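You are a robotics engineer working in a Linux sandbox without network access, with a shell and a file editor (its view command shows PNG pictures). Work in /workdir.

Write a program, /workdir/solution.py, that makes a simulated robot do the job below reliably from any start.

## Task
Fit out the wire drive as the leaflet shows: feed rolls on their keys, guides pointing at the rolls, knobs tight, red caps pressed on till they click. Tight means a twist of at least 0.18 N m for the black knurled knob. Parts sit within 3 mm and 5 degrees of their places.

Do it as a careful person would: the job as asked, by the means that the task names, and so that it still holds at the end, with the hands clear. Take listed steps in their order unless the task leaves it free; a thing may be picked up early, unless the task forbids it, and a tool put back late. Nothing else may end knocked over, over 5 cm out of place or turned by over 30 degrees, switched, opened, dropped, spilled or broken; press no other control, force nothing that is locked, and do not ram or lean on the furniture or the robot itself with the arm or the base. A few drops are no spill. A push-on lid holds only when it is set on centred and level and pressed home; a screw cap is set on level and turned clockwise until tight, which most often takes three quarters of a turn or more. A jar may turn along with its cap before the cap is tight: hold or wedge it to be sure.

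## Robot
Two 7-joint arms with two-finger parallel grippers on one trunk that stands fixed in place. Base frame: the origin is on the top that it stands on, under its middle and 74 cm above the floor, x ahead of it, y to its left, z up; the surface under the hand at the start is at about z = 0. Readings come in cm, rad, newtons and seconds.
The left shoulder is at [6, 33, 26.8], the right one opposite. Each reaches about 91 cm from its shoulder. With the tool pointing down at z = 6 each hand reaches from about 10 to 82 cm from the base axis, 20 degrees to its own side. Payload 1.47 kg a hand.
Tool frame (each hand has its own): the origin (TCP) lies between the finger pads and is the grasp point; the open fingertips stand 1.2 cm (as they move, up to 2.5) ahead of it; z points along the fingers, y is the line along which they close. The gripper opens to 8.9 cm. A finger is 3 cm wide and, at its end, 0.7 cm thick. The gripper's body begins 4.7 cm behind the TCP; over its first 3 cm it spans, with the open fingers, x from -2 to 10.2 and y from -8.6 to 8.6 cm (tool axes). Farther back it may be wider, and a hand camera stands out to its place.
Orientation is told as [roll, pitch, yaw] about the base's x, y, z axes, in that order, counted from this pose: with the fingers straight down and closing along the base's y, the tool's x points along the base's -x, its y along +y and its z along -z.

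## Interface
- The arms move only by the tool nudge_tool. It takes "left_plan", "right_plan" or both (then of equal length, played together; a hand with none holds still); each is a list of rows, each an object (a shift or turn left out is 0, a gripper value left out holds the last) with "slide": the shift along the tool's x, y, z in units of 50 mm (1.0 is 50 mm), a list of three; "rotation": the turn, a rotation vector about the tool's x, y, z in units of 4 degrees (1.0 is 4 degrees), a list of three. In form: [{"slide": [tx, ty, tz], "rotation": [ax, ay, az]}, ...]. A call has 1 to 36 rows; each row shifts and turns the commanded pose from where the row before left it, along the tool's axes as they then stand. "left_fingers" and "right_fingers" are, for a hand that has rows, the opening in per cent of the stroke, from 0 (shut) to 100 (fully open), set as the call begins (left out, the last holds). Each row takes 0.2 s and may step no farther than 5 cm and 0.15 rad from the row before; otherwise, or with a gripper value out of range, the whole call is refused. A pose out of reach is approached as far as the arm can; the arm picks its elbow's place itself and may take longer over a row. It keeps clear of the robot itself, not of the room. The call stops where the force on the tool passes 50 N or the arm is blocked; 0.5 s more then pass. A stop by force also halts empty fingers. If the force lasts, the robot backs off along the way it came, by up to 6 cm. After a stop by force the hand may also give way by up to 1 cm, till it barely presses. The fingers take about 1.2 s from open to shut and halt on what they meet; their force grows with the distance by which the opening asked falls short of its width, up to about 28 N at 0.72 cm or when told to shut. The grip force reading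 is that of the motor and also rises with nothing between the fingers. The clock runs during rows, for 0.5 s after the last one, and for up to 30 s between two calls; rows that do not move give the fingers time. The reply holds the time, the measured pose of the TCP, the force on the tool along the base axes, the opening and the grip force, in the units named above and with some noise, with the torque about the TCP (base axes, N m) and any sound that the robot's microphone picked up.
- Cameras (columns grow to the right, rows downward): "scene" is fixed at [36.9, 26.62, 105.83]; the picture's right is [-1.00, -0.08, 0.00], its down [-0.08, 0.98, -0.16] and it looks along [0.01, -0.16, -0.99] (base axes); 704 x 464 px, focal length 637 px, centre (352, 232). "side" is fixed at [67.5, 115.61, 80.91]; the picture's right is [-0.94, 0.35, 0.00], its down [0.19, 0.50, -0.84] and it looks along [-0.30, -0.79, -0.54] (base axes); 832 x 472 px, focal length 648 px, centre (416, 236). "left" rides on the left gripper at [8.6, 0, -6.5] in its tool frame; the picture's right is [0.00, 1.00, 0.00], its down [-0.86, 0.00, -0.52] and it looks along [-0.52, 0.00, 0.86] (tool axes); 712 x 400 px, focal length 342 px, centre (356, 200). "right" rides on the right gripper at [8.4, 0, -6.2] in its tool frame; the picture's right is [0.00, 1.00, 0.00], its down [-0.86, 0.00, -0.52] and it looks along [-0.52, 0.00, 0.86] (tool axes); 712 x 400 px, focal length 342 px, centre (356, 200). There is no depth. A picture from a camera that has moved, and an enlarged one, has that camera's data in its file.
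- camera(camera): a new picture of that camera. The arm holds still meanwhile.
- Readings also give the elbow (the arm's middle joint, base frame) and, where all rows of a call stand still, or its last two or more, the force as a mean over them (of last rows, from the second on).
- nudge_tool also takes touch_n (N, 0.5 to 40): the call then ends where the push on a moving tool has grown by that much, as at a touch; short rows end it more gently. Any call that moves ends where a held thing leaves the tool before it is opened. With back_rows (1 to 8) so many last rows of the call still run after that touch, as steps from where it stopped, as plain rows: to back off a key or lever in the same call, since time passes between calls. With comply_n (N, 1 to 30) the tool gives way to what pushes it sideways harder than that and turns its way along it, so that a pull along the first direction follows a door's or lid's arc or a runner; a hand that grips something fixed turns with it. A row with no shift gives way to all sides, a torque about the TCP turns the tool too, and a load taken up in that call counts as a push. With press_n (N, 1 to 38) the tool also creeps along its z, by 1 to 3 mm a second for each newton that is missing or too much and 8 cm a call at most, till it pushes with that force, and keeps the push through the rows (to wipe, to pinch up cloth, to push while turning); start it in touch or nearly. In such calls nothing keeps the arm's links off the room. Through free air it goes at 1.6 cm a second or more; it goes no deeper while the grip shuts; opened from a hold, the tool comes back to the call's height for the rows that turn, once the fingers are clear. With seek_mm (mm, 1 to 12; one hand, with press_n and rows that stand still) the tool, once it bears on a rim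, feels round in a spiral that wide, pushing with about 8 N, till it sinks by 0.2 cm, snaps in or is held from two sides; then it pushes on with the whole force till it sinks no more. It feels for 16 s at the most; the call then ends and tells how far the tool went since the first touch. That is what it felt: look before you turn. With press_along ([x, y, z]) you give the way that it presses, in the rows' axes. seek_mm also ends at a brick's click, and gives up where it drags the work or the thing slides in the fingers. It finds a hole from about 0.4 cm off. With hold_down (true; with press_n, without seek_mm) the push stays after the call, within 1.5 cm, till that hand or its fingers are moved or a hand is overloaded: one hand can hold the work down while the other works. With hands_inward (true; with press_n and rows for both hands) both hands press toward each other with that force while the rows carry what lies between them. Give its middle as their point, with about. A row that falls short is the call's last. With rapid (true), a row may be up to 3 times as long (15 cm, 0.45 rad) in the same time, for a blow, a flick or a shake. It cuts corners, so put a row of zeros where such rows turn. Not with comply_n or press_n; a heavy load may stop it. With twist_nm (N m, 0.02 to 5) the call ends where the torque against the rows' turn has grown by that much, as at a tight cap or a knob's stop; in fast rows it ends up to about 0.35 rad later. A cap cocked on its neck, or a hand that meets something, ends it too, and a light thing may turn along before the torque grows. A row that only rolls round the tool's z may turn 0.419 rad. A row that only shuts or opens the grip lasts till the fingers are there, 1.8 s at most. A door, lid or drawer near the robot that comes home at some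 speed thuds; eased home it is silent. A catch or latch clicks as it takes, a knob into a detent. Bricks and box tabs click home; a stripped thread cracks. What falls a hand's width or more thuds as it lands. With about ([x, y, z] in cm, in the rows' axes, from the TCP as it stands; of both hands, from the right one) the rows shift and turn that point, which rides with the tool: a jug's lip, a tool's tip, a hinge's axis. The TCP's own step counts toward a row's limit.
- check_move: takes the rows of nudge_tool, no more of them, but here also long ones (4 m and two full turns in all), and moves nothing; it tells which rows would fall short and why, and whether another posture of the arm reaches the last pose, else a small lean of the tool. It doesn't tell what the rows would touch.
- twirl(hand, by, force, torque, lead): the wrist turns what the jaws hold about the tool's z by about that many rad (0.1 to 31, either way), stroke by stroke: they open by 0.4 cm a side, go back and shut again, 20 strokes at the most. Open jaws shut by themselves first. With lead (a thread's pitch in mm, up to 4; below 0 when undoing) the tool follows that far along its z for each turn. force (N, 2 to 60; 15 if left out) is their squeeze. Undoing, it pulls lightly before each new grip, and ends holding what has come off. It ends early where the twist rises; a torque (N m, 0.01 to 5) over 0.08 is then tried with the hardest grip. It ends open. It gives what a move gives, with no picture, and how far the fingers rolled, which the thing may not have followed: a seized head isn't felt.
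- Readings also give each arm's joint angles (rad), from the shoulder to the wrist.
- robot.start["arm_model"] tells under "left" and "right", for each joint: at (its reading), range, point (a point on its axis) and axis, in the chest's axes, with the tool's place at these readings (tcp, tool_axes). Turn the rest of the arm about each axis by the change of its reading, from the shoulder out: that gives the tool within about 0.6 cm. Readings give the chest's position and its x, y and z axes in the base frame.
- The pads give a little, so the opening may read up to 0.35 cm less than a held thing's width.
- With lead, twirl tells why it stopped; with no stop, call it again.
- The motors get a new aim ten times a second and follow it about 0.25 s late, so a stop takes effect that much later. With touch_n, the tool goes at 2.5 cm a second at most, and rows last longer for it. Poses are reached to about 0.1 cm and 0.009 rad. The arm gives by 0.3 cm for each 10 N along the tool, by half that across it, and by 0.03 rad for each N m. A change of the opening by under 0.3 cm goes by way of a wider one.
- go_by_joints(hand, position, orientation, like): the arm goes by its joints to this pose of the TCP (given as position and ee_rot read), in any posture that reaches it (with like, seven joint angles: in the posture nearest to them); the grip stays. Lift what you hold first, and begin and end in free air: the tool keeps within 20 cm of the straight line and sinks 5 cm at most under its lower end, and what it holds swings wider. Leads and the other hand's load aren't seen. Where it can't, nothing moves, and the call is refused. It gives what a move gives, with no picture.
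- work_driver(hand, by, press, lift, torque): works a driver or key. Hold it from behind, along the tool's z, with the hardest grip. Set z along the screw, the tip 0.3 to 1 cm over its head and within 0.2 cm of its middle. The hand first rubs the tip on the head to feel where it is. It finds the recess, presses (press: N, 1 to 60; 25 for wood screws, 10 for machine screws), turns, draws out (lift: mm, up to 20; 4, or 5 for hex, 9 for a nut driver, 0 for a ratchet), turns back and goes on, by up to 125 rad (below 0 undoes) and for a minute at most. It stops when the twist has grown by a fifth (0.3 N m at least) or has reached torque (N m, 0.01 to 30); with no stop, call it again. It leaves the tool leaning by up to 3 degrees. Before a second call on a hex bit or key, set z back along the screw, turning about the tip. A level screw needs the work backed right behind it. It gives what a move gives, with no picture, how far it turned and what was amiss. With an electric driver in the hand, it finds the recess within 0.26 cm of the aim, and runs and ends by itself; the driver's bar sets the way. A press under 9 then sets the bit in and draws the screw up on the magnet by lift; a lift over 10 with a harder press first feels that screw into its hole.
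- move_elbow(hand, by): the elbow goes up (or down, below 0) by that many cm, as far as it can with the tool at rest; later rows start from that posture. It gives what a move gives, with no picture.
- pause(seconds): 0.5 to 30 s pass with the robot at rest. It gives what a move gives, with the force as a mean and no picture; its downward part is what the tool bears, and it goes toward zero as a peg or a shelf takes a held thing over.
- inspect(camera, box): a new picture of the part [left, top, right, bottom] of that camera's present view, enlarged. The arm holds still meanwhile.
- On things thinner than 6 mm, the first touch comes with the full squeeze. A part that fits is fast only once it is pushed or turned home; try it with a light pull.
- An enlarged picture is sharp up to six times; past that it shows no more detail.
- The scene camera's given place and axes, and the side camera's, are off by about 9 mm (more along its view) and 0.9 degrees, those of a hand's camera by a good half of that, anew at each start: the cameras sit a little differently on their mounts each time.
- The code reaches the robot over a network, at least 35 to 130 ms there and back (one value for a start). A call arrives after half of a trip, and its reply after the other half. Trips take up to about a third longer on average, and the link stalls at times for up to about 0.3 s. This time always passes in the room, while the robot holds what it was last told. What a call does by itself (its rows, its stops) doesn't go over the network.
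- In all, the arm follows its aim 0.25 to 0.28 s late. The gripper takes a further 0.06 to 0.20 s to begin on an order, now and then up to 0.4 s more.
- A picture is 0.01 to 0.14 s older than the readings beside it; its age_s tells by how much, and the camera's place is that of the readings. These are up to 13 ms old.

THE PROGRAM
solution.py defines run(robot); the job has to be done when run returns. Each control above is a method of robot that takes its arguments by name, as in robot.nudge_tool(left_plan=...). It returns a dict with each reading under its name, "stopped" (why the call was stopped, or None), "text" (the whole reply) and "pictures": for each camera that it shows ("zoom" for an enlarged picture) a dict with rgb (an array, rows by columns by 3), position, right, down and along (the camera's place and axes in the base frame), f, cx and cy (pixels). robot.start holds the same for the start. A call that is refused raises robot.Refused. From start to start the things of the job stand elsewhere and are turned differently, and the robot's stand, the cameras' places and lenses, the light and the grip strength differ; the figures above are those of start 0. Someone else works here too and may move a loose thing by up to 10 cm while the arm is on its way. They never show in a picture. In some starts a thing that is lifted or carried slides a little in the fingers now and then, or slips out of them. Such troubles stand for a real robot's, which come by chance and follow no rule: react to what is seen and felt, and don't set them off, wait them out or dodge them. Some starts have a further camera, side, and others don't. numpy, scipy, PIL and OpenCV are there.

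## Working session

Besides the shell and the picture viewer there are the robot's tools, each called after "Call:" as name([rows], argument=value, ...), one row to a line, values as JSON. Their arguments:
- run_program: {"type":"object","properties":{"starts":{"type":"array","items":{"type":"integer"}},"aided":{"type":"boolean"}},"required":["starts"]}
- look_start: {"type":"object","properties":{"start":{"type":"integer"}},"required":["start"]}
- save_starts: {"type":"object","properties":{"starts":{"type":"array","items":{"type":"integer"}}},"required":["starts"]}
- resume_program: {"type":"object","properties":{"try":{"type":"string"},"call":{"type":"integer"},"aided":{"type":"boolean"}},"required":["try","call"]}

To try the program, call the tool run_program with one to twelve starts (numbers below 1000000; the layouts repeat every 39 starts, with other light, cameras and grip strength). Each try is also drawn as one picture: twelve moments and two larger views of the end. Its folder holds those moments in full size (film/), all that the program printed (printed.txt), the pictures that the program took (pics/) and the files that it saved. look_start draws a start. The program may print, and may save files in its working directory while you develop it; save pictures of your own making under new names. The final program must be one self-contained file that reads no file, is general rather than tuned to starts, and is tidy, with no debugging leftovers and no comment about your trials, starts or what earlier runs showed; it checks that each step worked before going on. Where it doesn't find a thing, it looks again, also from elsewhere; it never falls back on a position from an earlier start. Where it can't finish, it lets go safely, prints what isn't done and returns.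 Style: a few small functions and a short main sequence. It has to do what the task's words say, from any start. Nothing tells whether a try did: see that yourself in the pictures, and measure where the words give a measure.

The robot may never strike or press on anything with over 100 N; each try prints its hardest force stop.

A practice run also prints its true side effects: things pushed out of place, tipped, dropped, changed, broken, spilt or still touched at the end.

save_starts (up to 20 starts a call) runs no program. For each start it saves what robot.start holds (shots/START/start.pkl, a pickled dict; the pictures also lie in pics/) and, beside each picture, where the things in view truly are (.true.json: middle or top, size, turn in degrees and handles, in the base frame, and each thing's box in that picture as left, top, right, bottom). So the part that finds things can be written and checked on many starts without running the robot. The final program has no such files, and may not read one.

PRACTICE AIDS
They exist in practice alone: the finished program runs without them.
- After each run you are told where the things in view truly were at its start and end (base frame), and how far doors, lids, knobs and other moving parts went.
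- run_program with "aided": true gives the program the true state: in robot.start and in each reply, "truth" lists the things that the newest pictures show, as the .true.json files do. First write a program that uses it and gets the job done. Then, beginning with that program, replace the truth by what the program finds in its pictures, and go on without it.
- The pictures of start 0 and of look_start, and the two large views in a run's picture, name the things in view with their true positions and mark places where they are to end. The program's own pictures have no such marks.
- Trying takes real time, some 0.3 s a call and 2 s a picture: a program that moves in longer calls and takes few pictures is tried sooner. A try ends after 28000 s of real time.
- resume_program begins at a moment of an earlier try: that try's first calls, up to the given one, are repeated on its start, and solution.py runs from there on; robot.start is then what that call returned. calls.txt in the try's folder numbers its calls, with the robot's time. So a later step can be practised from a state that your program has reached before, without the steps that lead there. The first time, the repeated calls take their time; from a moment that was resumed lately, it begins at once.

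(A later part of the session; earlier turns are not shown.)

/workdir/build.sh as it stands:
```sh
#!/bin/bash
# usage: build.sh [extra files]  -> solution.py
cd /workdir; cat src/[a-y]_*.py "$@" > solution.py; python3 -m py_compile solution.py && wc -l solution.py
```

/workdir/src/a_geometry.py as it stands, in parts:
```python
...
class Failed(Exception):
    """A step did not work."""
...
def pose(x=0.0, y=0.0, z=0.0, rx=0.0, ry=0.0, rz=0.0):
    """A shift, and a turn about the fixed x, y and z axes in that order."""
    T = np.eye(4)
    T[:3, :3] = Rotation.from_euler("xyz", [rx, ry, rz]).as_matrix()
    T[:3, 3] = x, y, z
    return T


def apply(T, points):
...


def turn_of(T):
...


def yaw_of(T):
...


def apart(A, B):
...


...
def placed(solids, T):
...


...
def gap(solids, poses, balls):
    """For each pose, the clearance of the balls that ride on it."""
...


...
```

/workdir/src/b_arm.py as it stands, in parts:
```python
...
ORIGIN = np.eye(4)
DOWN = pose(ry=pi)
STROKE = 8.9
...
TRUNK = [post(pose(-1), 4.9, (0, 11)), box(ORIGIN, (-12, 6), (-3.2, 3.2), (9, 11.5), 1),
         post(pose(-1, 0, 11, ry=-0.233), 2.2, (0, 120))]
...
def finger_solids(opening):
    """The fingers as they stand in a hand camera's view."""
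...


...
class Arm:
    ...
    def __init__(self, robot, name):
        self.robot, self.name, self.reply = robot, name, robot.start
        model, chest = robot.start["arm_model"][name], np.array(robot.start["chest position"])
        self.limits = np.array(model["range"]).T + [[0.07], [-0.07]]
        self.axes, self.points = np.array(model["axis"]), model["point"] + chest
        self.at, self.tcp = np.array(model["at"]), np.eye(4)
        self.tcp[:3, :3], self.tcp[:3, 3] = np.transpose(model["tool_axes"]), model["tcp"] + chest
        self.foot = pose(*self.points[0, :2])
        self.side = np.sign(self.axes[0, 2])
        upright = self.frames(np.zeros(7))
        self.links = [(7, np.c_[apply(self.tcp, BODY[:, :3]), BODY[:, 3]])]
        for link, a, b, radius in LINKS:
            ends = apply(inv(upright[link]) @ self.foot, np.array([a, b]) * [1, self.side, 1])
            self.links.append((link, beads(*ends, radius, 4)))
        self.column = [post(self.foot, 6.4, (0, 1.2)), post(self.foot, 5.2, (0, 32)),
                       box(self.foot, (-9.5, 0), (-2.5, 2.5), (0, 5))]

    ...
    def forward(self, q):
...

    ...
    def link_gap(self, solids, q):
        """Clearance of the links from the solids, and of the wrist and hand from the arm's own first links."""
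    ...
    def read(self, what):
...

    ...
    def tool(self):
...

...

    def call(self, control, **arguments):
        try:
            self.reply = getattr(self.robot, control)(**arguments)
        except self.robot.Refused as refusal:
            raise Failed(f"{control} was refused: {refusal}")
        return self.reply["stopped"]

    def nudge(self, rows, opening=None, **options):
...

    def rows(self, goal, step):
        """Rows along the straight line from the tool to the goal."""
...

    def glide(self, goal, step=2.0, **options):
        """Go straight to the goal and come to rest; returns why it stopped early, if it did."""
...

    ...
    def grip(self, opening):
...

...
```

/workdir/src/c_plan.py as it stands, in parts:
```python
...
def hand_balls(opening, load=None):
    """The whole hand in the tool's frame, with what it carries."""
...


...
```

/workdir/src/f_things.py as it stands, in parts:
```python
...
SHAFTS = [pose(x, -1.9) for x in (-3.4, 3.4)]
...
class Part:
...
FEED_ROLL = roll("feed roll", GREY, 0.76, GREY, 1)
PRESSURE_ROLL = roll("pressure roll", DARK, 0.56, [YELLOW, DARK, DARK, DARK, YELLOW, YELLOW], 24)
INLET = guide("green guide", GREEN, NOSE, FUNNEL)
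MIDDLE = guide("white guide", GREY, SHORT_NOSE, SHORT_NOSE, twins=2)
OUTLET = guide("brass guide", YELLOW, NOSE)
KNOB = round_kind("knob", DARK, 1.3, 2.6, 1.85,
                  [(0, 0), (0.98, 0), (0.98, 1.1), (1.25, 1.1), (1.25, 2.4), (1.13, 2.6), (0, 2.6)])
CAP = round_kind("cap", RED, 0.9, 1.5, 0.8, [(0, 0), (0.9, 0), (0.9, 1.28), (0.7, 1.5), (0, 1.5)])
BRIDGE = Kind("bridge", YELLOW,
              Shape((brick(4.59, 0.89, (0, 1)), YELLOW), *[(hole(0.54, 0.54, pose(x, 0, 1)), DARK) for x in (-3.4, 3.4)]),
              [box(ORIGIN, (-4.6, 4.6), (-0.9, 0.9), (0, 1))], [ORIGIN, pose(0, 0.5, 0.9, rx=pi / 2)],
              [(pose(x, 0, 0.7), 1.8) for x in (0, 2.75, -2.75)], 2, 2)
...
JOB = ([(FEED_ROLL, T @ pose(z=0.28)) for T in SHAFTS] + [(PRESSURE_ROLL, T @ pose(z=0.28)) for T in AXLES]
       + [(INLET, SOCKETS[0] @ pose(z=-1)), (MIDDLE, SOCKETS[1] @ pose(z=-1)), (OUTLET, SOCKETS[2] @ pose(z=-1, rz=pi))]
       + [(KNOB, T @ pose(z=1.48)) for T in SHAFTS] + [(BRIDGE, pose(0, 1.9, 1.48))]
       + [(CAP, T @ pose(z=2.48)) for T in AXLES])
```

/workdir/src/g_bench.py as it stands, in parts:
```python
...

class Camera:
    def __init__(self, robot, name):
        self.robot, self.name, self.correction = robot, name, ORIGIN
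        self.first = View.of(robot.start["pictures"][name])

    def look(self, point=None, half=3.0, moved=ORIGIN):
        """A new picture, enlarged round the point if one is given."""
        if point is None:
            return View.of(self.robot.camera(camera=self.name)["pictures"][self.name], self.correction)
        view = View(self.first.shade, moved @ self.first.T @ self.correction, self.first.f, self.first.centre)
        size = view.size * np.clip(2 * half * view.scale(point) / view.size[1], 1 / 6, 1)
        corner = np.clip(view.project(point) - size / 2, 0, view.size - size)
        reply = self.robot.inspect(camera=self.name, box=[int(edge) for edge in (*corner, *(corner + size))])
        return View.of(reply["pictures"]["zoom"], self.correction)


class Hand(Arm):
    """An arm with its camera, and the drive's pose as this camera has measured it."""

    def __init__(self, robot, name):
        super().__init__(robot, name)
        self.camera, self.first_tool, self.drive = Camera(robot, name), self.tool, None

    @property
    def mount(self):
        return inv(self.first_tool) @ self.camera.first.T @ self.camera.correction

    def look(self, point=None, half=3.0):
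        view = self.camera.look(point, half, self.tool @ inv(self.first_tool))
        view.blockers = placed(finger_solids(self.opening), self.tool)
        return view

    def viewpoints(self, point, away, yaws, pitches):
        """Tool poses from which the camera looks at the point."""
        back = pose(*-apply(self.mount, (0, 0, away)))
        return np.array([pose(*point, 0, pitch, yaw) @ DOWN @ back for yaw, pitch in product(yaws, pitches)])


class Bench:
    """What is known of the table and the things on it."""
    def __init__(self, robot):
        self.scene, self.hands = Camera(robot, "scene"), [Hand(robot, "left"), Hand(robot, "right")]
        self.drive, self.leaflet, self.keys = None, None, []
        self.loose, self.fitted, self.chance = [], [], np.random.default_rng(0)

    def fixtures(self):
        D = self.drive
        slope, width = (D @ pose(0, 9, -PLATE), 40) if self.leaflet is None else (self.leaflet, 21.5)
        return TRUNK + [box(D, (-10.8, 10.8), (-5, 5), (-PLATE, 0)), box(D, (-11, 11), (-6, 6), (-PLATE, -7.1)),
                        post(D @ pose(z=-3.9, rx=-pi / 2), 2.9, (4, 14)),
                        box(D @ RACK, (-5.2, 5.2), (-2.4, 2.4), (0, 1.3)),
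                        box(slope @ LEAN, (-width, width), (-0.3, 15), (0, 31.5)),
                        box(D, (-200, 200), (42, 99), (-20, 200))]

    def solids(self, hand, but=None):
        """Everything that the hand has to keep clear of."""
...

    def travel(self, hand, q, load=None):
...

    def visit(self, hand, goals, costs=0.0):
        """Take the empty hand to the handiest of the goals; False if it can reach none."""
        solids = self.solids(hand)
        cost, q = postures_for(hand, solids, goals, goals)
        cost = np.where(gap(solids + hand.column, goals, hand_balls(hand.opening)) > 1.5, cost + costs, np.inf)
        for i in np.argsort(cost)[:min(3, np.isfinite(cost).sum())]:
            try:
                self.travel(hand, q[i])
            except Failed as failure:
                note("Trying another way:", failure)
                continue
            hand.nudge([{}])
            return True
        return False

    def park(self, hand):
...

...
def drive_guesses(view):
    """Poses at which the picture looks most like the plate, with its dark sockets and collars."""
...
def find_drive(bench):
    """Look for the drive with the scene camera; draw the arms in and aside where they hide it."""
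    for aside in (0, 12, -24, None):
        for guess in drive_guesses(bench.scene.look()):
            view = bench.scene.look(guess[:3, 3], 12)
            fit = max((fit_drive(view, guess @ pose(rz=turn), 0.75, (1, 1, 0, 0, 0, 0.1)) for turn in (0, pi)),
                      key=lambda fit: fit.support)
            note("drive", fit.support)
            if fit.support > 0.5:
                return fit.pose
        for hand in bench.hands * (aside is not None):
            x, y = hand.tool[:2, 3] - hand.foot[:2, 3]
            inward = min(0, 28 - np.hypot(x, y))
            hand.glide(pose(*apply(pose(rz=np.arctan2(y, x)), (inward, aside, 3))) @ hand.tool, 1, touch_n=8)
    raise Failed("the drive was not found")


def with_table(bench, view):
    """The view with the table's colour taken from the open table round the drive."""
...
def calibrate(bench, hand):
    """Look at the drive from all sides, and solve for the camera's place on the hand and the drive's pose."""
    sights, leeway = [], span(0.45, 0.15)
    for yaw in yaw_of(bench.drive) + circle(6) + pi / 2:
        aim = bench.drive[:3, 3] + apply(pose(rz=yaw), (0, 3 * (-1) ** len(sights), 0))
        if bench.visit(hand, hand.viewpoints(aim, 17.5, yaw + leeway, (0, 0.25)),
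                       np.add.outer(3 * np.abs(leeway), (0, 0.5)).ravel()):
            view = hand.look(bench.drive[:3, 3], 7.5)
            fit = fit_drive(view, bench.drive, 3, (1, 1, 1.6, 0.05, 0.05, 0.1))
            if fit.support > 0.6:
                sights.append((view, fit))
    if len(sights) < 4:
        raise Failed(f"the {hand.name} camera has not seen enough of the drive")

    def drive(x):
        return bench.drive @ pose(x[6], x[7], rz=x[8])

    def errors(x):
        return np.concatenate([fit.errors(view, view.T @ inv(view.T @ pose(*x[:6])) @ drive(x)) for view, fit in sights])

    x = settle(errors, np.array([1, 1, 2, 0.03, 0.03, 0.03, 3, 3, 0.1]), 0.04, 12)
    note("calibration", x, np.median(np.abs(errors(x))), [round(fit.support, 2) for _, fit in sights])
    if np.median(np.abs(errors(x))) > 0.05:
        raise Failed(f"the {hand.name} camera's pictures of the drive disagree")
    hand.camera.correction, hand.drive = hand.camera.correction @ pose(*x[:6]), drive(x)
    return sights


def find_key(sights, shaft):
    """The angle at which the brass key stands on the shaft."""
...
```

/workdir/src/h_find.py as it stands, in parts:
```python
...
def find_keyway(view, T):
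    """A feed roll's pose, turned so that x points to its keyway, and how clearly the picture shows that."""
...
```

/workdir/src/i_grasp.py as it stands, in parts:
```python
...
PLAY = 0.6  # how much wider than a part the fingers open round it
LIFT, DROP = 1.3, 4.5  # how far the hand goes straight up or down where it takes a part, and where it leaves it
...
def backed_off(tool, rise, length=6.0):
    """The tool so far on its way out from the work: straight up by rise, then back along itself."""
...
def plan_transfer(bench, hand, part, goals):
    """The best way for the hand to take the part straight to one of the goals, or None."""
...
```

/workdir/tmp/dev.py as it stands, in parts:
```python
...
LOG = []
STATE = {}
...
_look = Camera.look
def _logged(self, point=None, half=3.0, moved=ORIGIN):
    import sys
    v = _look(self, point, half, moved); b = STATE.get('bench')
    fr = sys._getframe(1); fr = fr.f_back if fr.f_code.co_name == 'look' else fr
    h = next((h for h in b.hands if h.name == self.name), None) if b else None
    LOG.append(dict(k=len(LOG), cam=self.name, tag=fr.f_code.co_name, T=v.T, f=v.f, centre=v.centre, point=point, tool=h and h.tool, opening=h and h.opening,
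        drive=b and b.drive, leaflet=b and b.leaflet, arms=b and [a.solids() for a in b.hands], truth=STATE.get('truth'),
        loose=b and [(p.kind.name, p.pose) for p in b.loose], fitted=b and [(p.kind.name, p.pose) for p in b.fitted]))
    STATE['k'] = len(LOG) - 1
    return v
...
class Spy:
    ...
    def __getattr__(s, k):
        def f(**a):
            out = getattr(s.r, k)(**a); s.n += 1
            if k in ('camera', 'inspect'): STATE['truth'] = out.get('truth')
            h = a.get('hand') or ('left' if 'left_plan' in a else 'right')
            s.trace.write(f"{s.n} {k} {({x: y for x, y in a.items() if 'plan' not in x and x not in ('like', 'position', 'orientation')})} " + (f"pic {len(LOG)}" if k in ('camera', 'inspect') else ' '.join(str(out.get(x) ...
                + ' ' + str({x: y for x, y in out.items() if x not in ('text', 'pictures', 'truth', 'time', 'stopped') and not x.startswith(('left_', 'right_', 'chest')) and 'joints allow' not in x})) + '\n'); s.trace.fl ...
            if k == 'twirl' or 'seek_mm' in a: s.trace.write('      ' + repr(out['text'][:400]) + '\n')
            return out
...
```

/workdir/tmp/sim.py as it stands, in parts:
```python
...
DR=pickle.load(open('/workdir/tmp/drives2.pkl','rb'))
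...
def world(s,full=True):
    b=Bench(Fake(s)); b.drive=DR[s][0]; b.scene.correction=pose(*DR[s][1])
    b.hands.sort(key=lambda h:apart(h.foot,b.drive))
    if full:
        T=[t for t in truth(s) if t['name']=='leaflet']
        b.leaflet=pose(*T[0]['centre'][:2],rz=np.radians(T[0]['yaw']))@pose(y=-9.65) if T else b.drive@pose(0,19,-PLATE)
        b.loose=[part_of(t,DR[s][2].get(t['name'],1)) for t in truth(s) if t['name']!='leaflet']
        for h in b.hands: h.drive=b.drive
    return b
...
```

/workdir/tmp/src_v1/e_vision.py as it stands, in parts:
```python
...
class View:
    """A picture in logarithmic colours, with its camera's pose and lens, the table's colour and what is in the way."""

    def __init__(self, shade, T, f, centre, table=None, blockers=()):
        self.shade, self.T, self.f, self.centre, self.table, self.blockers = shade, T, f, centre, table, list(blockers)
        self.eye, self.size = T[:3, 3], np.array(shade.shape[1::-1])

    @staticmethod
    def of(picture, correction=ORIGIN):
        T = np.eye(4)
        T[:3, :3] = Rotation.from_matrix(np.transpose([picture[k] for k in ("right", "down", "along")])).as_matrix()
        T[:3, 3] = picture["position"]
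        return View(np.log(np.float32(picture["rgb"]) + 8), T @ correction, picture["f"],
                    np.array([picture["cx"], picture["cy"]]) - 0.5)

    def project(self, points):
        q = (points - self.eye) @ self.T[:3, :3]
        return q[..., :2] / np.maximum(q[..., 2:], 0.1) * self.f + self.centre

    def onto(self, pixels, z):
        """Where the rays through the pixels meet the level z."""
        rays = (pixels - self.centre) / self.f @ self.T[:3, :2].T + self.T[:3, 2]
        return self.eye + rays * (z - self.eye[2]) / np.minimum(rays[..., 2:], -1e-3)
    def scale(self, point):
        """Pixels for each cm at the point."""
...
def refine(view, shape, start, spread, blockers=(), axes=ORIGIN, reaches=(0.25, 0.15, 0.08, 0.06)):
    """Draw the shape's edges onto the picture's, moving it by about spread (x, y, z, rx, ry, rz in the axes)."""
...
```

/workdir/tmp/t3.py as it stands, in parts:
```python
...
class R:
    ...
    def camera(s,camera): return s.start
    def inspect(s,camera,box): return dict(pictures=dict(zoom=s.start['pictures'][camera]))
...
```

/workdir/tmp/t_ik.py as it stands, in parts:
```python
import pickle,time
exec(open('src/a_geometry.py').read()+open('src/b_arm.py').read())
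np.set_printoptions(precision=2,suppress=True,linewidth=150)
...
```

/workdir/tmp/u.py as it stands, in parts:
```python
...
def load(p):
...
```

```bash
cd /workdir && export OMP_NUM_THREADS=1 && cat > tmp/ex6.py <<'EOF'
import pickle
np.set_printoptions(precision=3, suppress=True, linewidth=170)
def note(*a): pass
def extra(r): return [l for l in r['text'].split('\n') if not l.startswith(('left_','right_','chest','time')) and 'joints allow' not in l]
def run(robot):
    robot.start={**pickle.load(open('/workdir/shots/3/start.pkl','rb'))}
    b=Bench(robot); o,h=b.hands
    h.nudge([{}]); o.reply=h.reply
    base=h.tool
    P=np.array([31.8,-12.9,9.3]); P=apply(base,(0,0,8.8)); first=None
    for i in range(12):
        if i: h.nudge([{'slide':[0,.03/5,0]},{}])
        z=robot.inspect(camera='right',box=[296,120,416,188])['pictures']['zoom']; g=np.float32(z['rgb']).mean(2)
        if first is None: first=g; V=View.of(z)
        s,_=cv2.phaseCorrelate(first.copy(),g.copy(),cv2.createHanningWindow(g.shape[::-1],cv2.CV_32F))
        print(i,'reading',(V.project(P)-View(V.shade,h.tool@inv(base)@V.T,V.f,V.centre).project(P))/V.scale(P),'camera',(V.project(P)-View.of(z).project(P))/V.scale(P),'picture',-np.array(s)/V.scale(P))
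    h.nudge([{'slide':[0,-.33/5,0]},{}])
    h.glide(pose(z=-4.5)@base,.5,touch_n=5)
    for i in range(3):
        st=h.call('twirl',hand=h.name,by=31,force=25,torque=.3,lead=1.0); print(st,extra(h.reply),h.reply['time'],h.tool[:3,3])
        if st: break
    h.glide(pose(z=9)@h.tool); h.grip(2.4)
    b.drive=pose(32.889,-16.603,7.8,rz=np.radians(-44.9)); b.leaflet=pose(52.7,3.7,rz=np.radians(-53))@pose(y=-9.65)
    b.fitted=[Part(k,b.drive@T) for k,T in JOB[:9]]; p=Part(BRIDGE,pose(7.6,-7.4,0,rz=np.radians(104))); b.loose=[p]
    t=plan_transfer(b,h,p,[b.drive@JOB[9][1]]); G=h.forward(t.pick)
    print(t.pick,G[:3,3],yaw_of(G@DOWN),gap(TRUNK,G[None],hand_balls(2.4)),h.link_gap(TRUNK,t.pick[None]))
    robot.go_by_joints(hand='right',position=[20.17,-9.87,14.43],orientation=[0,0,.97]); h.nudge([{}]); print(h.q)
    print(robot.check_move(right_plan=h.rows(G,3))['text'][:400])
    for like in (t.pick.tolist(),None):
        try: robot.go_by_joints(hand='right',position=G[:3,3].tolist(),orientation=[0,0,yaw_of(G@DOWN)],**({'like':like} if like else {})); h.nudge([{}]); print('ok',h.q)
        except robot.Refused as e: print(e)
EOF
./build.sh tmp/ex6.py
```

```text
1088 solution.py
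```

Call:
resume_program(try="010_start3", call=240)

```text
start 3: the program ran to its end; ended at 582 s after 36 calls; force stops 0; side effects: none; picture: runs/012_start3/film.png
truly, at the start (base frame, cm): silver feed roll middle [14.1, 0.1, 0.6], turned 49.0 degrees; black pressure roll middle [30.1, -1.1, 0.6], turned 65.0 degrees; silver feed roll middle [18.5, -10.8, 0.6], turned 20.0 degrees; black pressure roll middle [16.4, 6.6, 0.6], turned -64.0 degrees; yellow bridge middle [7.6, -7.4, 0.5], turned 104.0 degrees; green inlet guide middle [49.4, -22.7, 2.0], turned 45.0 degrees; white double guide middle [63.7, -23.9, 1.8], turned -75.0 degrees; brass outlet guide middle [55.5, -27.9, 2.0], turned 45.0 degrees; black knurled knob middle [44.0, -35.4, 1.3], turned 51.0 degrees; red axle cap middle [46.5, -19.1, 0.8], turned 21.0 degrees; black knurled knob middle [54.0, -42.5, 1.3], turned -151.0 degrees; red axle cap middle [51.9, -32.2, 0.8], turned 86.0 degrees; leaflet middle [52.7, 3.7, 13.3], turned -53.0 degrees
truly, at the end (base frame, cm): silver feed roll middle [29.1, -15.6, 8.7], turned -135.0 degrees; black pressure roll middle [31.8, -12.9, 8.7], turned 60.0 degrees; silver feed roll middle [33.9, -20.4, 8.7], turned -73.0 degrees; black pressure roll middle [36.6, -17.7, 8.7], turned -105.0 degrees; yellow bridge middle [7.6, -7.4, 0.5], turned 104.0 degrees; green inlet guide middle [27.6, -11.4, 8.6], turned -45.0 degrees; white double guide middle [32.9, -16.6, 8.6], turned -45.0 degrees; brass outlet guide middle [37.7, -21.4, 8.6], turned 135.0 degrees; black knurled knob middle [29.1, -15.6, 10.9], turned 137.0 degrees; red axle cap middle [46.5, -19.1, 0.8], turned 21.0 degrees; black knurled knob middle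 [33.9, -20.4, 10.6], turned -128.0 degrees; red axle cap middle [51.9, -32.2, 0.8], turned 86.0 degrees
0 reading [-0. -0.] camera [0. 0.] picture [-0. -0.]
1 reading [-0.006  0.066] camera [-0.023  0.073] picture [-0.009  0.087]
2 reading [-0.047  0.115] camera [-0.024  0.11 ] picture [-0.012  0.128]
3 reading [-0.041  0.135] camera [-0.015  0.136] picture [-0.004  0.162]
4 reading [-0.041  0.135] camera [-0.026  0.127] picture [-0.01   0.156]
5 reading [0.047 0.049] camera [0.029 0.049] picture [0.04  0.059]
6 reading [0.137 0.047] camera [0.155 0.052] picture [0.156 0.067]
7 reading [0.137 0.047] camera [0.146 0.05 ] picture [0.149 0.062]
8 reading [0.137 0.047] camera [0.145 0.05 ] picture [0.149 0.063]
9 reading [0.137 0.047] camera [0.146 0.05 ] picture [0.149 0.064]
10 reading [0.137 0.047] camera [0.145 0.05 ] picture [0.149 0.063]
11 reading [0.237 0.045] camera [0.263 0.091] picture [0.264 0.064]
None ['fingers rolled: 15.708', 'strokes: 6'] 536.6 [ 33.94 -20.36  13.27]
the twist at the wrist rose to the torque asked for ['fingers rolled: 5.393', 'strokes: 4', 'stopped: the twist at the wrist rose to the torque asked for'] 573.2 [ 33.95 -20.28  13.19]
[ 0.553 -1.122  1.094  2.957  1.025  1.212  2.054] [  8.265 -10.068   8.76 ] 1.815142422074103 [3.] [2.024]
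[-0.131 -1.216  1.045  2.745  0.96   1.428  2.382]
every row is in reach
it found no way there; nothing moved
ok [ 1.127 -0.693  0.45   3.032  0.398  0.792  2.524]
```

```bash
cd /workdir && export OMP_NUM_THREADS=1 && python3 - <<'EOF'
p='src/b_arm.py'; s=open(p).read()
a=s.index("    def call(self, control")
s=s[:a]+'''    def call(self, control, aim=None, **arguments):
        """Run a control, and keep track of the commanded pose; returns why it stopped early, if it did."""
        try:
            self.reply = getattr(self.robot, control)(**arguments)
        except self.robot.Refused as refusal:
            raise Failed(f"{control} was refused: {refusal}")
        arrived = aim is not None and not self.reply["stopped"] and apart(aim, self.tool) < 0.25
        self.aim = aim if arrived else self.tool
        return self.reply["stopped"]

    def nudge(self, rows, aim=None, **options):
        return self.call("nudge_tool", aim, **{f"{self.name}_plan": rows}, **options)

    def glide(self, goal, step=2.0, **options):
        """Go straight to the goal, by so much in each row, and come to rest."""
        change = inv(self.aim) @ goal
        shift, turn = change[:3, 3], turn_of(change)
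        count = int(np.clip(np.ceil(max(norm(shift), 16 * norm(turn)) / step), 1, 34))
        rows = [{"slide": Rotation.from_rotvec(-turn * i / count).apply(shift / count / 5).tolist(),
                 "rotation": (np.degrees(turn / count) / 4).tolist()} for i in range(count)]
        return self.nudge(rows + [{}], goal, **options)

    def move(self, goal, step=2.0, **options):
        """Glide through free air."""
        stopped = self.glide(goal, step, **options)
        if stopped or apart(self.tool, goal) > 0.5:
            raise Failed(f"the {self.name} hand did not arrive ({stopped})")

    def grip(self, opening):
        self.nudge([{}], self.aim, **{f"{self.name}_fingers": min(100.0, 100 * opening / STROKE)})

    def swing(self, goal):
        """Go to the joint angles, in short pieces so that the way stays the one that was checked."""
        start = self.q
        for q in np.linspace(start, goal, 2 + int(np.abs(goal - start)[:6].max() / 0.9))[1:]:
            T = self.forward(q)
            orientation = Rotation.from_matrix((T @ DOWN)[:3, :3]).as_euler("xyz")
            try:
                self.call("go_by_joints", T, hand=self.name, position=T[:3, 3].tolist(),
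                          orientation=orientation.tolist(), like=q.tolist())
            except Failed:
                note("gliding instead", q, T)
                for between in np.linspace(self.q, q, 5)[1:]:
                    self.move(self.forward(between), touch_n=15)
            if self.reply["stopped"] or np.abs(self.q - q).max() > 1:
                raise Failed(f"the {self.name} arm did not arrive ({self.reply['stopped']})")


'''
s=s.replace("        self.foot = pose(*self.points[0, :2])\n","        self.foot, self.aim = pose(*self.points[0, :2]), self.tool\n")
open(p,'w').write(s)

p='src/g_bench.py'; s=open(p).read()
a=s.index("class Camera:"); b=s.index("    def viewpoints(")
s=s[:a]+'''class Camera:
    """A camera whose pose is given with each look, since the one in its pictures is a little off."""

    def __init__(self, robot, name):
        self.robot, self.name, self.first = robot, name, View.of(robot.start["pictures"][name])

    def look(self, T, point=None, half=3.0):
        """A new picture from the pose T, enlarged round the point if one is given."""
        if point is None:
            return View.of(self.robot.camera(camera=self.name)["pictures"][self.name], T)
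        view = View(self.first.shade, T, self.first.f, self.first.centre)
        size = view.size * np.clip(2 * half * view.scale(point) / view.size[1], 1 / 6, 1)
        corner = np.clip(view.project(point) - size / 2, 0, view.size - size)
        picture = self.robot.inspect(camera=self.name, box=[int(edge) for edge in (*corner, *(corner + size))])
        return View.of(picture["pictures"]["zoom"], T, self.first.T)


class Hand(Arm):
    """An arm with its camera, and the drive's pose as this camera has measured it."""

    def __init__(self, robot, name):
        super().__init__(robot, name)
        self.camera, self.drive = Camera(robot, name), None
        self.mount = inv(self.tool) @ self.camera.first.T

    def look(self, point=None, half=3.0):
        view = self.camera.look(self.tool @ self.mount, point, half)
        view.blockers = placed(finger_solids(self.opening), self.tool)
        return view

'''+s[b:]
s=s.replace('View.of(picture["pictures"]["zoom"], T, self.first.T)','View.of(picture["pictures"]["zoom"], T)')
s=s.replace("hand.nudge([{}])","hand.nudge([{}], hand.aim)")
s=s.replace("    def fixtures(self):",'''    def look(self, point=None, half=3.0):
        view = self.scene.look(self.scene_pose, point, half)
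        view.blockers = [solid for hand in self.hands for solid in hand.solids()]
        return view

    def fixtures(self):''')
s=s.replace("self.drive, self.leaflet, self.keys = None, None, []","self.scene_pose, self.drive, self.leaflet, self.keys = self.scene.first.T, None, None, []")
s=s.replace("drive_guesses(bench.scene.look())","drive_guesses(bench.look())").replace("view = bench.scene.look(guess[:3, 3], 12)","view = bench.scene.look(bench.scene_pose, guess[:3, 3], 12)")
s=s.replace("hand.camera.correction, hand.drive = hand.camera.correction @ pose(*x[:6]), drive(x)","hand.mount, hand.drive = hand.mount @ pose(*x[:6]), drive(x)")
open(p,'w').write(s)

p='src/e_vision.py'; s=open(p).read()
a=s.index("    @staticmethod\n    def of("); b=s.index("    def project(")
s=s[:a]+'''    @staticmethod
    def of(picture, T=None):
        if T is None:
            T = pose(*picture["position"])
            T[:3, :3] = Rotation.from_matrix(np.transpose([picture[k] for k in ("right", "down", "along")])).as_matrix()
        return View(np.log(np.float32(picture["rgb"]) + 8), T, picture["f"], np.array([picture["cx"], picture["cy"]]) - 0.5)

'''+s[b:]
open(p,'w').write(s)

p='tmp/dev.py'; s=open(p).read()
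s=s.replace("def _logged(self, point=None, half=3.0, moved=ORIGIN):","def _logged(self, T, point=None, half=3.0):").replace("_look(self, point, half, moved)","_look(self, T, point, half)")
s=s.replace("repr(out['text'][:400])","repr([l for l in out['text'].split('\\n') if not l.startswith(('left', 'right', 'chest', 'time'))])")
open(p,'w').write(s)
p='tmp/sim.py'; s=open(p).read()
s=s.replace("b.scene.correction=pose(*DR[s][1])","b.scene_pose=b.scene_pose@pose(*DR[s][1])")
open(p,'w').write(s)
EOF
python3 - <<'EOF'
import json,glob,numpy as np
# is a zoom's orientation the same as the full picture's?
fs=sorted(glob.glob('/workdir/runs/010_start3/pics/*.json'))
for f in fs[:0]+[x for x in fs if '131_' in x or '132_' in x or '001_' in x or '002_' in x]: print(f[-16:],json.load(open(f)))
EOF
cat > tmp/ex5.py <<'EOF'
NAMES={'silver feed roll':FEED_ROLL,'black pressure roll':PRESSURE_ROLL,'green inlet guide':INLET,'white double guide':MIDDLE,'brass outlet guide':OUTLET,'black knurled knob':KNOB,'yellow bridge':BRIDGE,'red axle cap':CAP}
def part_of(t,side=1):
    k=NAMES[t['name']]; rest=k.rests[0] if t['tilt']<10 else k.rests[side]
    c={INLET:(.4,0,1.8),OUTLET:(1,0,1.8)}.get(k,inv(k.solids[0][0])[:3,3])
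    T=pose(rz=np.radians(t['yaw']))@rest
    return Part(k,pose(*(np.array(t['centre'])-apply(T,c)))@T)
def true_near(kind,T):
    c=[t for t in STATE['truth'] or [] if NAMES.get(t['name']) is kind]
    if c:
        t=min(c,key=lambda t:norm(t['centre']-T[:3,3])); return [t[k] for k in('centre','yaw','tilt')]
def held_fit(bench,hand,kind,grasp):
    T=hand.tool@inv(grasp); v=hand.look(Part(kind,T).middle,3.0)
    f=refine(v,kind.shape,T,(.3,.1,.3,.02,.1,.05),axes=hand.tool)
    note('held',f.support,f.count,inv(hand.tool)@f.pose@grasp,'true',true_near(kind,T),'exp',Part(kind,T).middle)
    LOG[-1].update(kind=kind.name,grasp=grasp)
def run(robot):
    b=Bench(robot)
    b.drive=find_drive(b)
    b.hands.sort(key=lambda h:apart(h.foot,b.drive))
    h,o=b.hands
    b.park(o)
    sights=calibrate(b,h)
    b.keys=[find_key(sights,T) for T in SHAFTS]; note('keys',np.degrees(b.keys),h.drive)
    b.drive=h.drive
    b.look()
    tr={tuple(t['centre']):t for t in robot.start['truth']+STATE['truth']}.values()
    b.loose=[part_of(t) for t in tr if t['name']!='leaflet']
    T=[t for t in tr if t['name']=='leaflet'][0]
    b.leaflet=pose(*T['centre'][:2],rz=np.radians(T['yaw']))@pose(y=-9.65)
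    for n,(kind,seat) in enumerate(JOB):
        note('=====',n,kind.name)
        if n==7 and abs(b.drive[1,3])>19: continue
        goal=h.drive@seat@pose(rz=b.keys[n] if n<2 else 0)
        p=[p for p in b.loose if p.kind is kind][0]
        t=plan_transfer(b,h,p,[goal])
        h.grip(t.width+PLAY); b.travel(h,t.pick); h.nudge([{}],h.aim)
        with_table(b,h.look())
        v=h.look(p.middle,6 if kind is BRIDGE else 3.5); LOG[-1].update(kind=kind.name,guess=p.pose)
        f=refine(v,kind.shape,p.pose,(.5,.5,0,0,0,0 if kind.spins>2 else .1),b.solids(h,p)[1:],reaches=(.3,.2,.1,.06,.05))
        note('close',f.support,f.count,f.pose,'true',p.pose,true_near(kind,p.pose))
        if kind is FEED_ROLL: note('keyway',*find_keyway(v,f.pose))
        p.pose=f.pose
        tool=p.pose@t.grasp
        h.move(backed_off(tool,LIFT,LIFT))
        h.move(tool,.3,touch_n=4)
        note('at grasp',inv(tool)@h.tool)
        h.grip(0)
        d=(inv(tool)@h.tool)[:3,3]; grasp=t.grasp@pose(d[0],0,d[2])
        held_fit(b,h,kind,grasp)
        b.loose.remove(p)
        h.move(backed_off(tool,LIFT,LIFT),.5); h.move(backed_off(tool,LIFT))
        b.travel(h,t.place,np.c_[apply(inv(t.grasp),kind.shape.spots[::4]),np.full(50,.1)])
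        tool=t.goal@grasp
        h.move(pose(z=3.5)@tool)
        note('above',inv(t.goal)@h.tool@inv(grasp))
        held_fit(b,h,kind,grasp)
        h.glide(pose(z=-.15)@tool,.15,touch_n=5)
        note('down',inv(t.goal)@h.tool@inv(grasp))
        height=h.tool[2,3]-tool[2,3]
        if kind is KNOB:
            for i in range(5):
                if h.call('twirl',hand=h.name,by=31,force=25,torque=.26,lead=1.0): break
            note('twirled',inv(t.goal)@h.tool@inv(grasp))
        elif kind is CAP:
            h.nudge([{}]*10,press_n=25,seek_mm=3); note('pressed',inv(t.goal)@h.tool@inv(grasp)); held_fit(b,h,kind,grasp)
        elif height>.15:
            held_fit(b,h,kind,grasp)
            h.nudge([{}]*2,press_n=10,seek_mm=3,press_along=(-h.tool[2,:3]).tolist())
            note('sought',inv(t.goal)@h.tool@inv(grasp))
        h.grip(t.width+PLAY)
        h.move(backed_off(h.tool,DROP,DROP),.7)
        v=h.look(Part(kind,t.goal).middle,6 if kind is BRIDGE else 3.5); LOG[-1].update(kind=kind.name,guess=t.goal)
        f=refine(v,kind.shape,t.goal,(.05,.05,.5,0,0,0),b.solids(h)[1:])
        note('seated',f.support,f.count,inv(t.goal)@f.pose,true_near(kind,t.goal),Part(kind,t.goal).middle)
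        b.fitted.append(Part(kind,t.goal))
    b.park(h)
EOF
sed -i '/if n==7 and abs/d' tmp/ex5.py; ./build.sh tmp/ex5.py tmp/dev.py
```

```text
s/001_scene.json {'position': [64.94, -14.55, 95.95], 'right': [-0.0601, 0.9982, 0.0], 'down': [0.9181, 0.0553, -0.3925], 'along': [-0.3918, -0.0236, -0.9198], 'f': 463.0, 'cx': 352.0, 'cy': 232.0, 'age_s': 0.112}
cs/002_zoom.json {'position': [64.94, -14.55, 95.95], 'right': [-0.0601, 0.9982, 0.0], 'down': [0.9181, 0.0553, -0.3925], 'along': [-0.3918, -0.0236, -0.9198], 'f': 1820.5, 'cx': 377.6, 'cy': 145.5, 'age_s': 0.094}
1184 solution.py
```

Call:
run_program(starts=[0,3,4,7], aided=true)

```text
start 0: the program ran to its end; ended at 767 s after 304 calls; force stops 0; side effects: none; picture: runs/013_start0/film.png
truly, at the start (base frame, cm): silver feed roll middle [33.3, 35.2, 0.6], turned 143.0 degrees; black pressure roll middle [46.7, 25.5, 0.6], turned -168.0 degrees; silver feed roll middle [42.2, 35.3, 0.6], turned 86.0 degrees; black pressure roll middle [58.0, 29.3, 0.6], turned -54.0 degrees; yellow bridge middle [26.6, 26.4, 0.5], turned -156.0 degrees; green inlet guide middle [30.9, -0.9, 1.8], turned 163.0 degrees; white double guide middle [33.8, -8.0, 1.8], turned -144.0 degrees; brass outlet guide middle [10.3, 2.4, 1.8], turned 40.0 degrees; black knurled knob middle [13.3, 15.2, 1.3], turned -151.0 degrees; red axle cap middle [13.2, -0.7, 0.8], turned -137.0 degrees; black knurled knob middle [21.3, 9.6, 1.3], turned -8.0 degrees; red axle cap middle [16.7, -17.8, 0.8], turned -129.0 degrees; leaflet middle [60.4, 3.7, 13.3], turned -135.0 degrees
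truly, at the end (base frame, cm): silver feed roll middle [34.0, 20.4, 8.7], turned 134.0 degrees; black pressure roll middle [36.6, 17.7, 8.7], turned -120.0 degrees; silver feed roll middle [29.1, 15.6, 8.7], turned -163.0 degrees; black pressure roll middle [31.8, 12.9, 8.7], turned 135.0 degrees; yellow bridge middle [34.2, 15.3, 9.8], turned 45.0 degrees; green inlet guide middle [38.1, 21.9, 8.6], turned -135.0 degrees; white double guide middle [32.9, 16.6, 8.6], turned -135.0 degrees; brass outlet guide middle [28.1, 11.8, 8.6], turned 45.0 degrees; black knurled knob middle [33.9, 20.4, 10.6], turned 102.0 degrees; red axle cap middle [36.6, 17.7, 11.1], turned -75.0 degrees; black knurled knob middle [29.1, 15.6, 10.6], turned 102.0 degrees; red axle cap middle [31.8, 12.9, 11.1], turned 179.0 degrees
cpu 42 pictures 74 calls 302

start 3: the program ran to its end; ended at 593 s after 291 calls; force stops 0; side effects: none; picture: runs/013_start3/film.png
truly, at the start (base frame, cm): silver feed roll middle [14.1, 0.1, 0.6], turned 49.0 degrees; black pressure roll middle [30.1, -1.1, 0.6], turned 65.0 degrees; silver feed roll middle [18.5, -10.8, 0.6], turned 20.0 degrees; black pressure roll middle [16.4, 6.6, 0.6], turned -64.0 degrees; yellow bridge middle [7.6, -7.4, 0.5], turned 104.0 degrees; green inlet guide middle [49.4, -22.7, 2.0], turned 45.0 degrees; white double guide middle [63.7, -23.9, 1.8], turned -75.0 degrees; brass outlet guide middle [55.5, -27.9, 2.0], turned 45.0 degrees; black knurled knob middle [44.0, -35.4, 1.3], turned 51.0 degrees; red axle cap middle [46.5, -19.1, 0.8], turned 21.0 degrees; black knurled knob middle [54.0, -42.5, 1.3], turned -151.0 degrees; red axle cap middle [51.9, -32.2, 0.8], turned 86.0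 degrees; leaflet middle [52.7, 3.7, 13.3], turned -53.0 degrees
truly, at the end (base frame, cm): silver feed roll middle [29.1, -15.5, 8.7], turned -135.0 degrees; black pressure roll middle [31.8, -12.9, 8.7], turned 60.0 degrees; silver feed roll middle [34.0, -20.4, 8.7], turned -75.0 degrees; black pressure roll middle [36.6, -17.7, 8.7], turned -105.0 degrees; yellow bridge middle [34.2, -15.3, 9.8], turned 135.0 degrees; green inlet guide middle [27.6, -11.3, 8.6], turned -45.0 degrees; white double guide middle [32.9, -16.6, 8.6], turned -45.0 degrees; brass outlet guide middle [37.7, -21.4, 8.6], turned 135.0 degrees; black knurled knob middle [29.1, -15.6, 10.6], turned 53.0 degrees; red axle cap middle [31.8, -12.9, 11.1], turned 15.0 degrees; black knurled knob middle [46.7, -47.6, 1.3], turned -146.0 degrees; red axle cap middle [36.6, -17.7, 11.0], turned 60.0 degrees
cpu 45 pictures 72 calls 291

start 4: the program ran to its end; ended at 46 s after 17 calls; force stops 0; side effects: none; picture: runs/013_start4/film.png
truly, at the start (base frame, cm): silver feed roll middle [36.3, 41.2, 0.6], turned -180.0 degrees; black pressure roll middle [43.5, 36.9, 0.6], turned 6.0 degrees; silver feed roll middle [31.9, 53.3, 0.6], turned -158.0 degrees; black pressure roll middle [50.7, 39.2, 0.6], turned -160.0 degrees; yellow bridge middle [19.1, 37.6, 0.5], turned -88.0 degrees; green inlet guide middle [30.1, 8.1, 1.8], turned -110.0 degrees; white double guide middle [34.9, -0.5, 1.8], turned -150.0 degrees; brass outlet guide middle [27.8, -6.1, 1.8], turned 167.0 degrees; black knurled knob middle [10.4, 20.5, 1.3], turned 18.0 degrees; red axle cap middle [19.0, 13.5, 0.8], turned 163.0 degrees; black knurled knob middle [13.8, -6.1, 1.3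], turned 6.0 degrees; red axle cap middle [9.5, 13.8, 0.8], turned 122.0 degrees; leaflet middle [62.1, 10.3, 13.3], turned -140.0 degrees
truly, at the end (base frame, cm): silver feed roll middle [36.3, 41.2, 0.6], turned -180.0 degrees; black pressure roll middle [43.5, 36.9, 0.6], turned 6.0 degrees; silver feed roll middle [31.9, 53.3, 0.6], turned -158.0 degrees; black pressure roll middle [50.7, 39.2, 0.6], turned -160.0 degrees; yellow bridge middle [19.1, 37.6, 0.5], turned -88.0 degrees; green inlet guide middle [30.1, 8.1, 1.8], turned -110.0 degrees; white double guide middle [34.9, -0.5, 1.8], turned -150.0 degrees; brass outlet guide middle [27.8, -6.1, 1.8], turned 167.0 degrees; black knurled knob middle [10.4, 20.5, 1.3], turned 18.0 degrees; red axle cap middle [19.0, 13.5, 0.8], turned 163.0 degrees; black knurled knob middle [13.8, -6.1, 1.3], turned 6.0 degrees; red axle cap middle [9.5, 13.8, 0.8], turned 122.0 degrees
Failed('there is no room to park the right arm') ['run:1181', 'run:1086', 'park:798']
cpu 19 pictures 2 calls 14

start 7: the program ran to its end; ended at 342 s after 219 calls; force stops 0; side effects: drive knob is still touched; picture: runs/013_start7/film.png
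truly, at the start (base frame, cm): silver feed roll middle [35.2, -4.7, 0.6], turned -74.0 degrees; black pressure roll middle [49.8, -9.1, 0.6], turned 95.0 degrees; silver feed roll middle [38.1, 11.5, 0.6], turned -13.0 degrees; black pressure roll middle [18.5, 14.6, 0.6], turned 89.0 degrees; yellow bridge middle [17.6, 0.3, 0.5], turned 153.0 degrees; green inlet guide middle [44.2, -29.1, 1.8], turned -26.0 degrees; white double guide middle [42.6, -39.7, 1.8], turned -35.0 degrees; brass outlet guide middle [39.5, -44.0, 2.0], turned 0.0 degrees; black knurled knob middle [19.4, -27.9, 1.3], turned -23.0 degrees; red axle cap middle [43.2, -35.1, 0.8], turned 107.0 degrees; black knurled knob middle [13.0, -43.3, 1.3], turned -88.0 degrees; red axle cap middle [28.9, -36.0, 0.8], turned -59.0 degrees; leaflet middle [64.5, -19.0, 13.3], turned -94.0 degrees
truly, at the end (base frame, cm): silver feed roll middle [29.6, -16.6, 8.7], turned 179.0 degrees; black pressure roll middle [33.4, -16.6, 8.7], turned 134.0 degrees; silver feed roll middle [29.6, -23.4, 8.7], turned -121.0 degrees; black pressure roll middle [33.4, -23.4, 8.7], turned 44.0 degrees; yellow bridge middle [17.6, 0.3, 0.5], turned 153.0 degrees; green inlet guide middle [31.5, -12.6, 8.6], turned -90.0 degrees; white double guide middle [31.5, -20.0, 8.6], turned -90.0 degrees; brass outlet guide middle [31.5, -26.8, 8.6], turned 90.0 degrees; black knurled knob middle [20.1, -19.4, 1.3], turned -29.0 degrees; red axle cap middle [43.2, -35.1, 0.8], turned 107.0 degrees; black knurled knob middle [45.1, -23.3, 25.2], turned 57.0 degrees; red axle cap middle [28.9, -36.0, 0.8], turned -59.0 degrees; leaflet middle [64.5, -19.0, 13.3], turned -94.0 degrees
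Failed('the right arm did not arrive (None)') ['run:1181', 'run:1116', 'travel:776', 'swing:318']
cpu 29 pictures 57 calls 218
```

```bash
cd /workdir; ls; wc -l src/*.py tmp/ex5.py tmp/dev.py; ls runs | tail -20; cat build.sh
```

```text
__pycache__
build.sh
pics
runs
shots
solution.py
src
start0
tmp
  121 src/a_geometry.py
  199 src/b_arm.py
   64 src/c_plan.py
   65 src/d_shapes.py
  158 src/e_vision.py
  100 src/f_things.py
  214 src/g_bench.py
   51 src/h_find.py
   93 src/i_grasp.py
   75 tmp/ex5.py
   44 tmp/dev.py
 1184 total
009_start0
009_start13
009_start14
009_start15
009_start2
009_start22
009_start29
009_start3
009_start30
009_start33
009_start5
009_start9
010_start0
010_start3
011_start3
012_start3
013_start0
013_start3
013_start4
013_start7
#!/bin/bash
# usage: build.sh [extra files]  -> solution.py
cd /workdir; cat src/[a-y]_*.py "$@" > solution.py; python3 -m py_compile solution.py && wc -l solution.py
```

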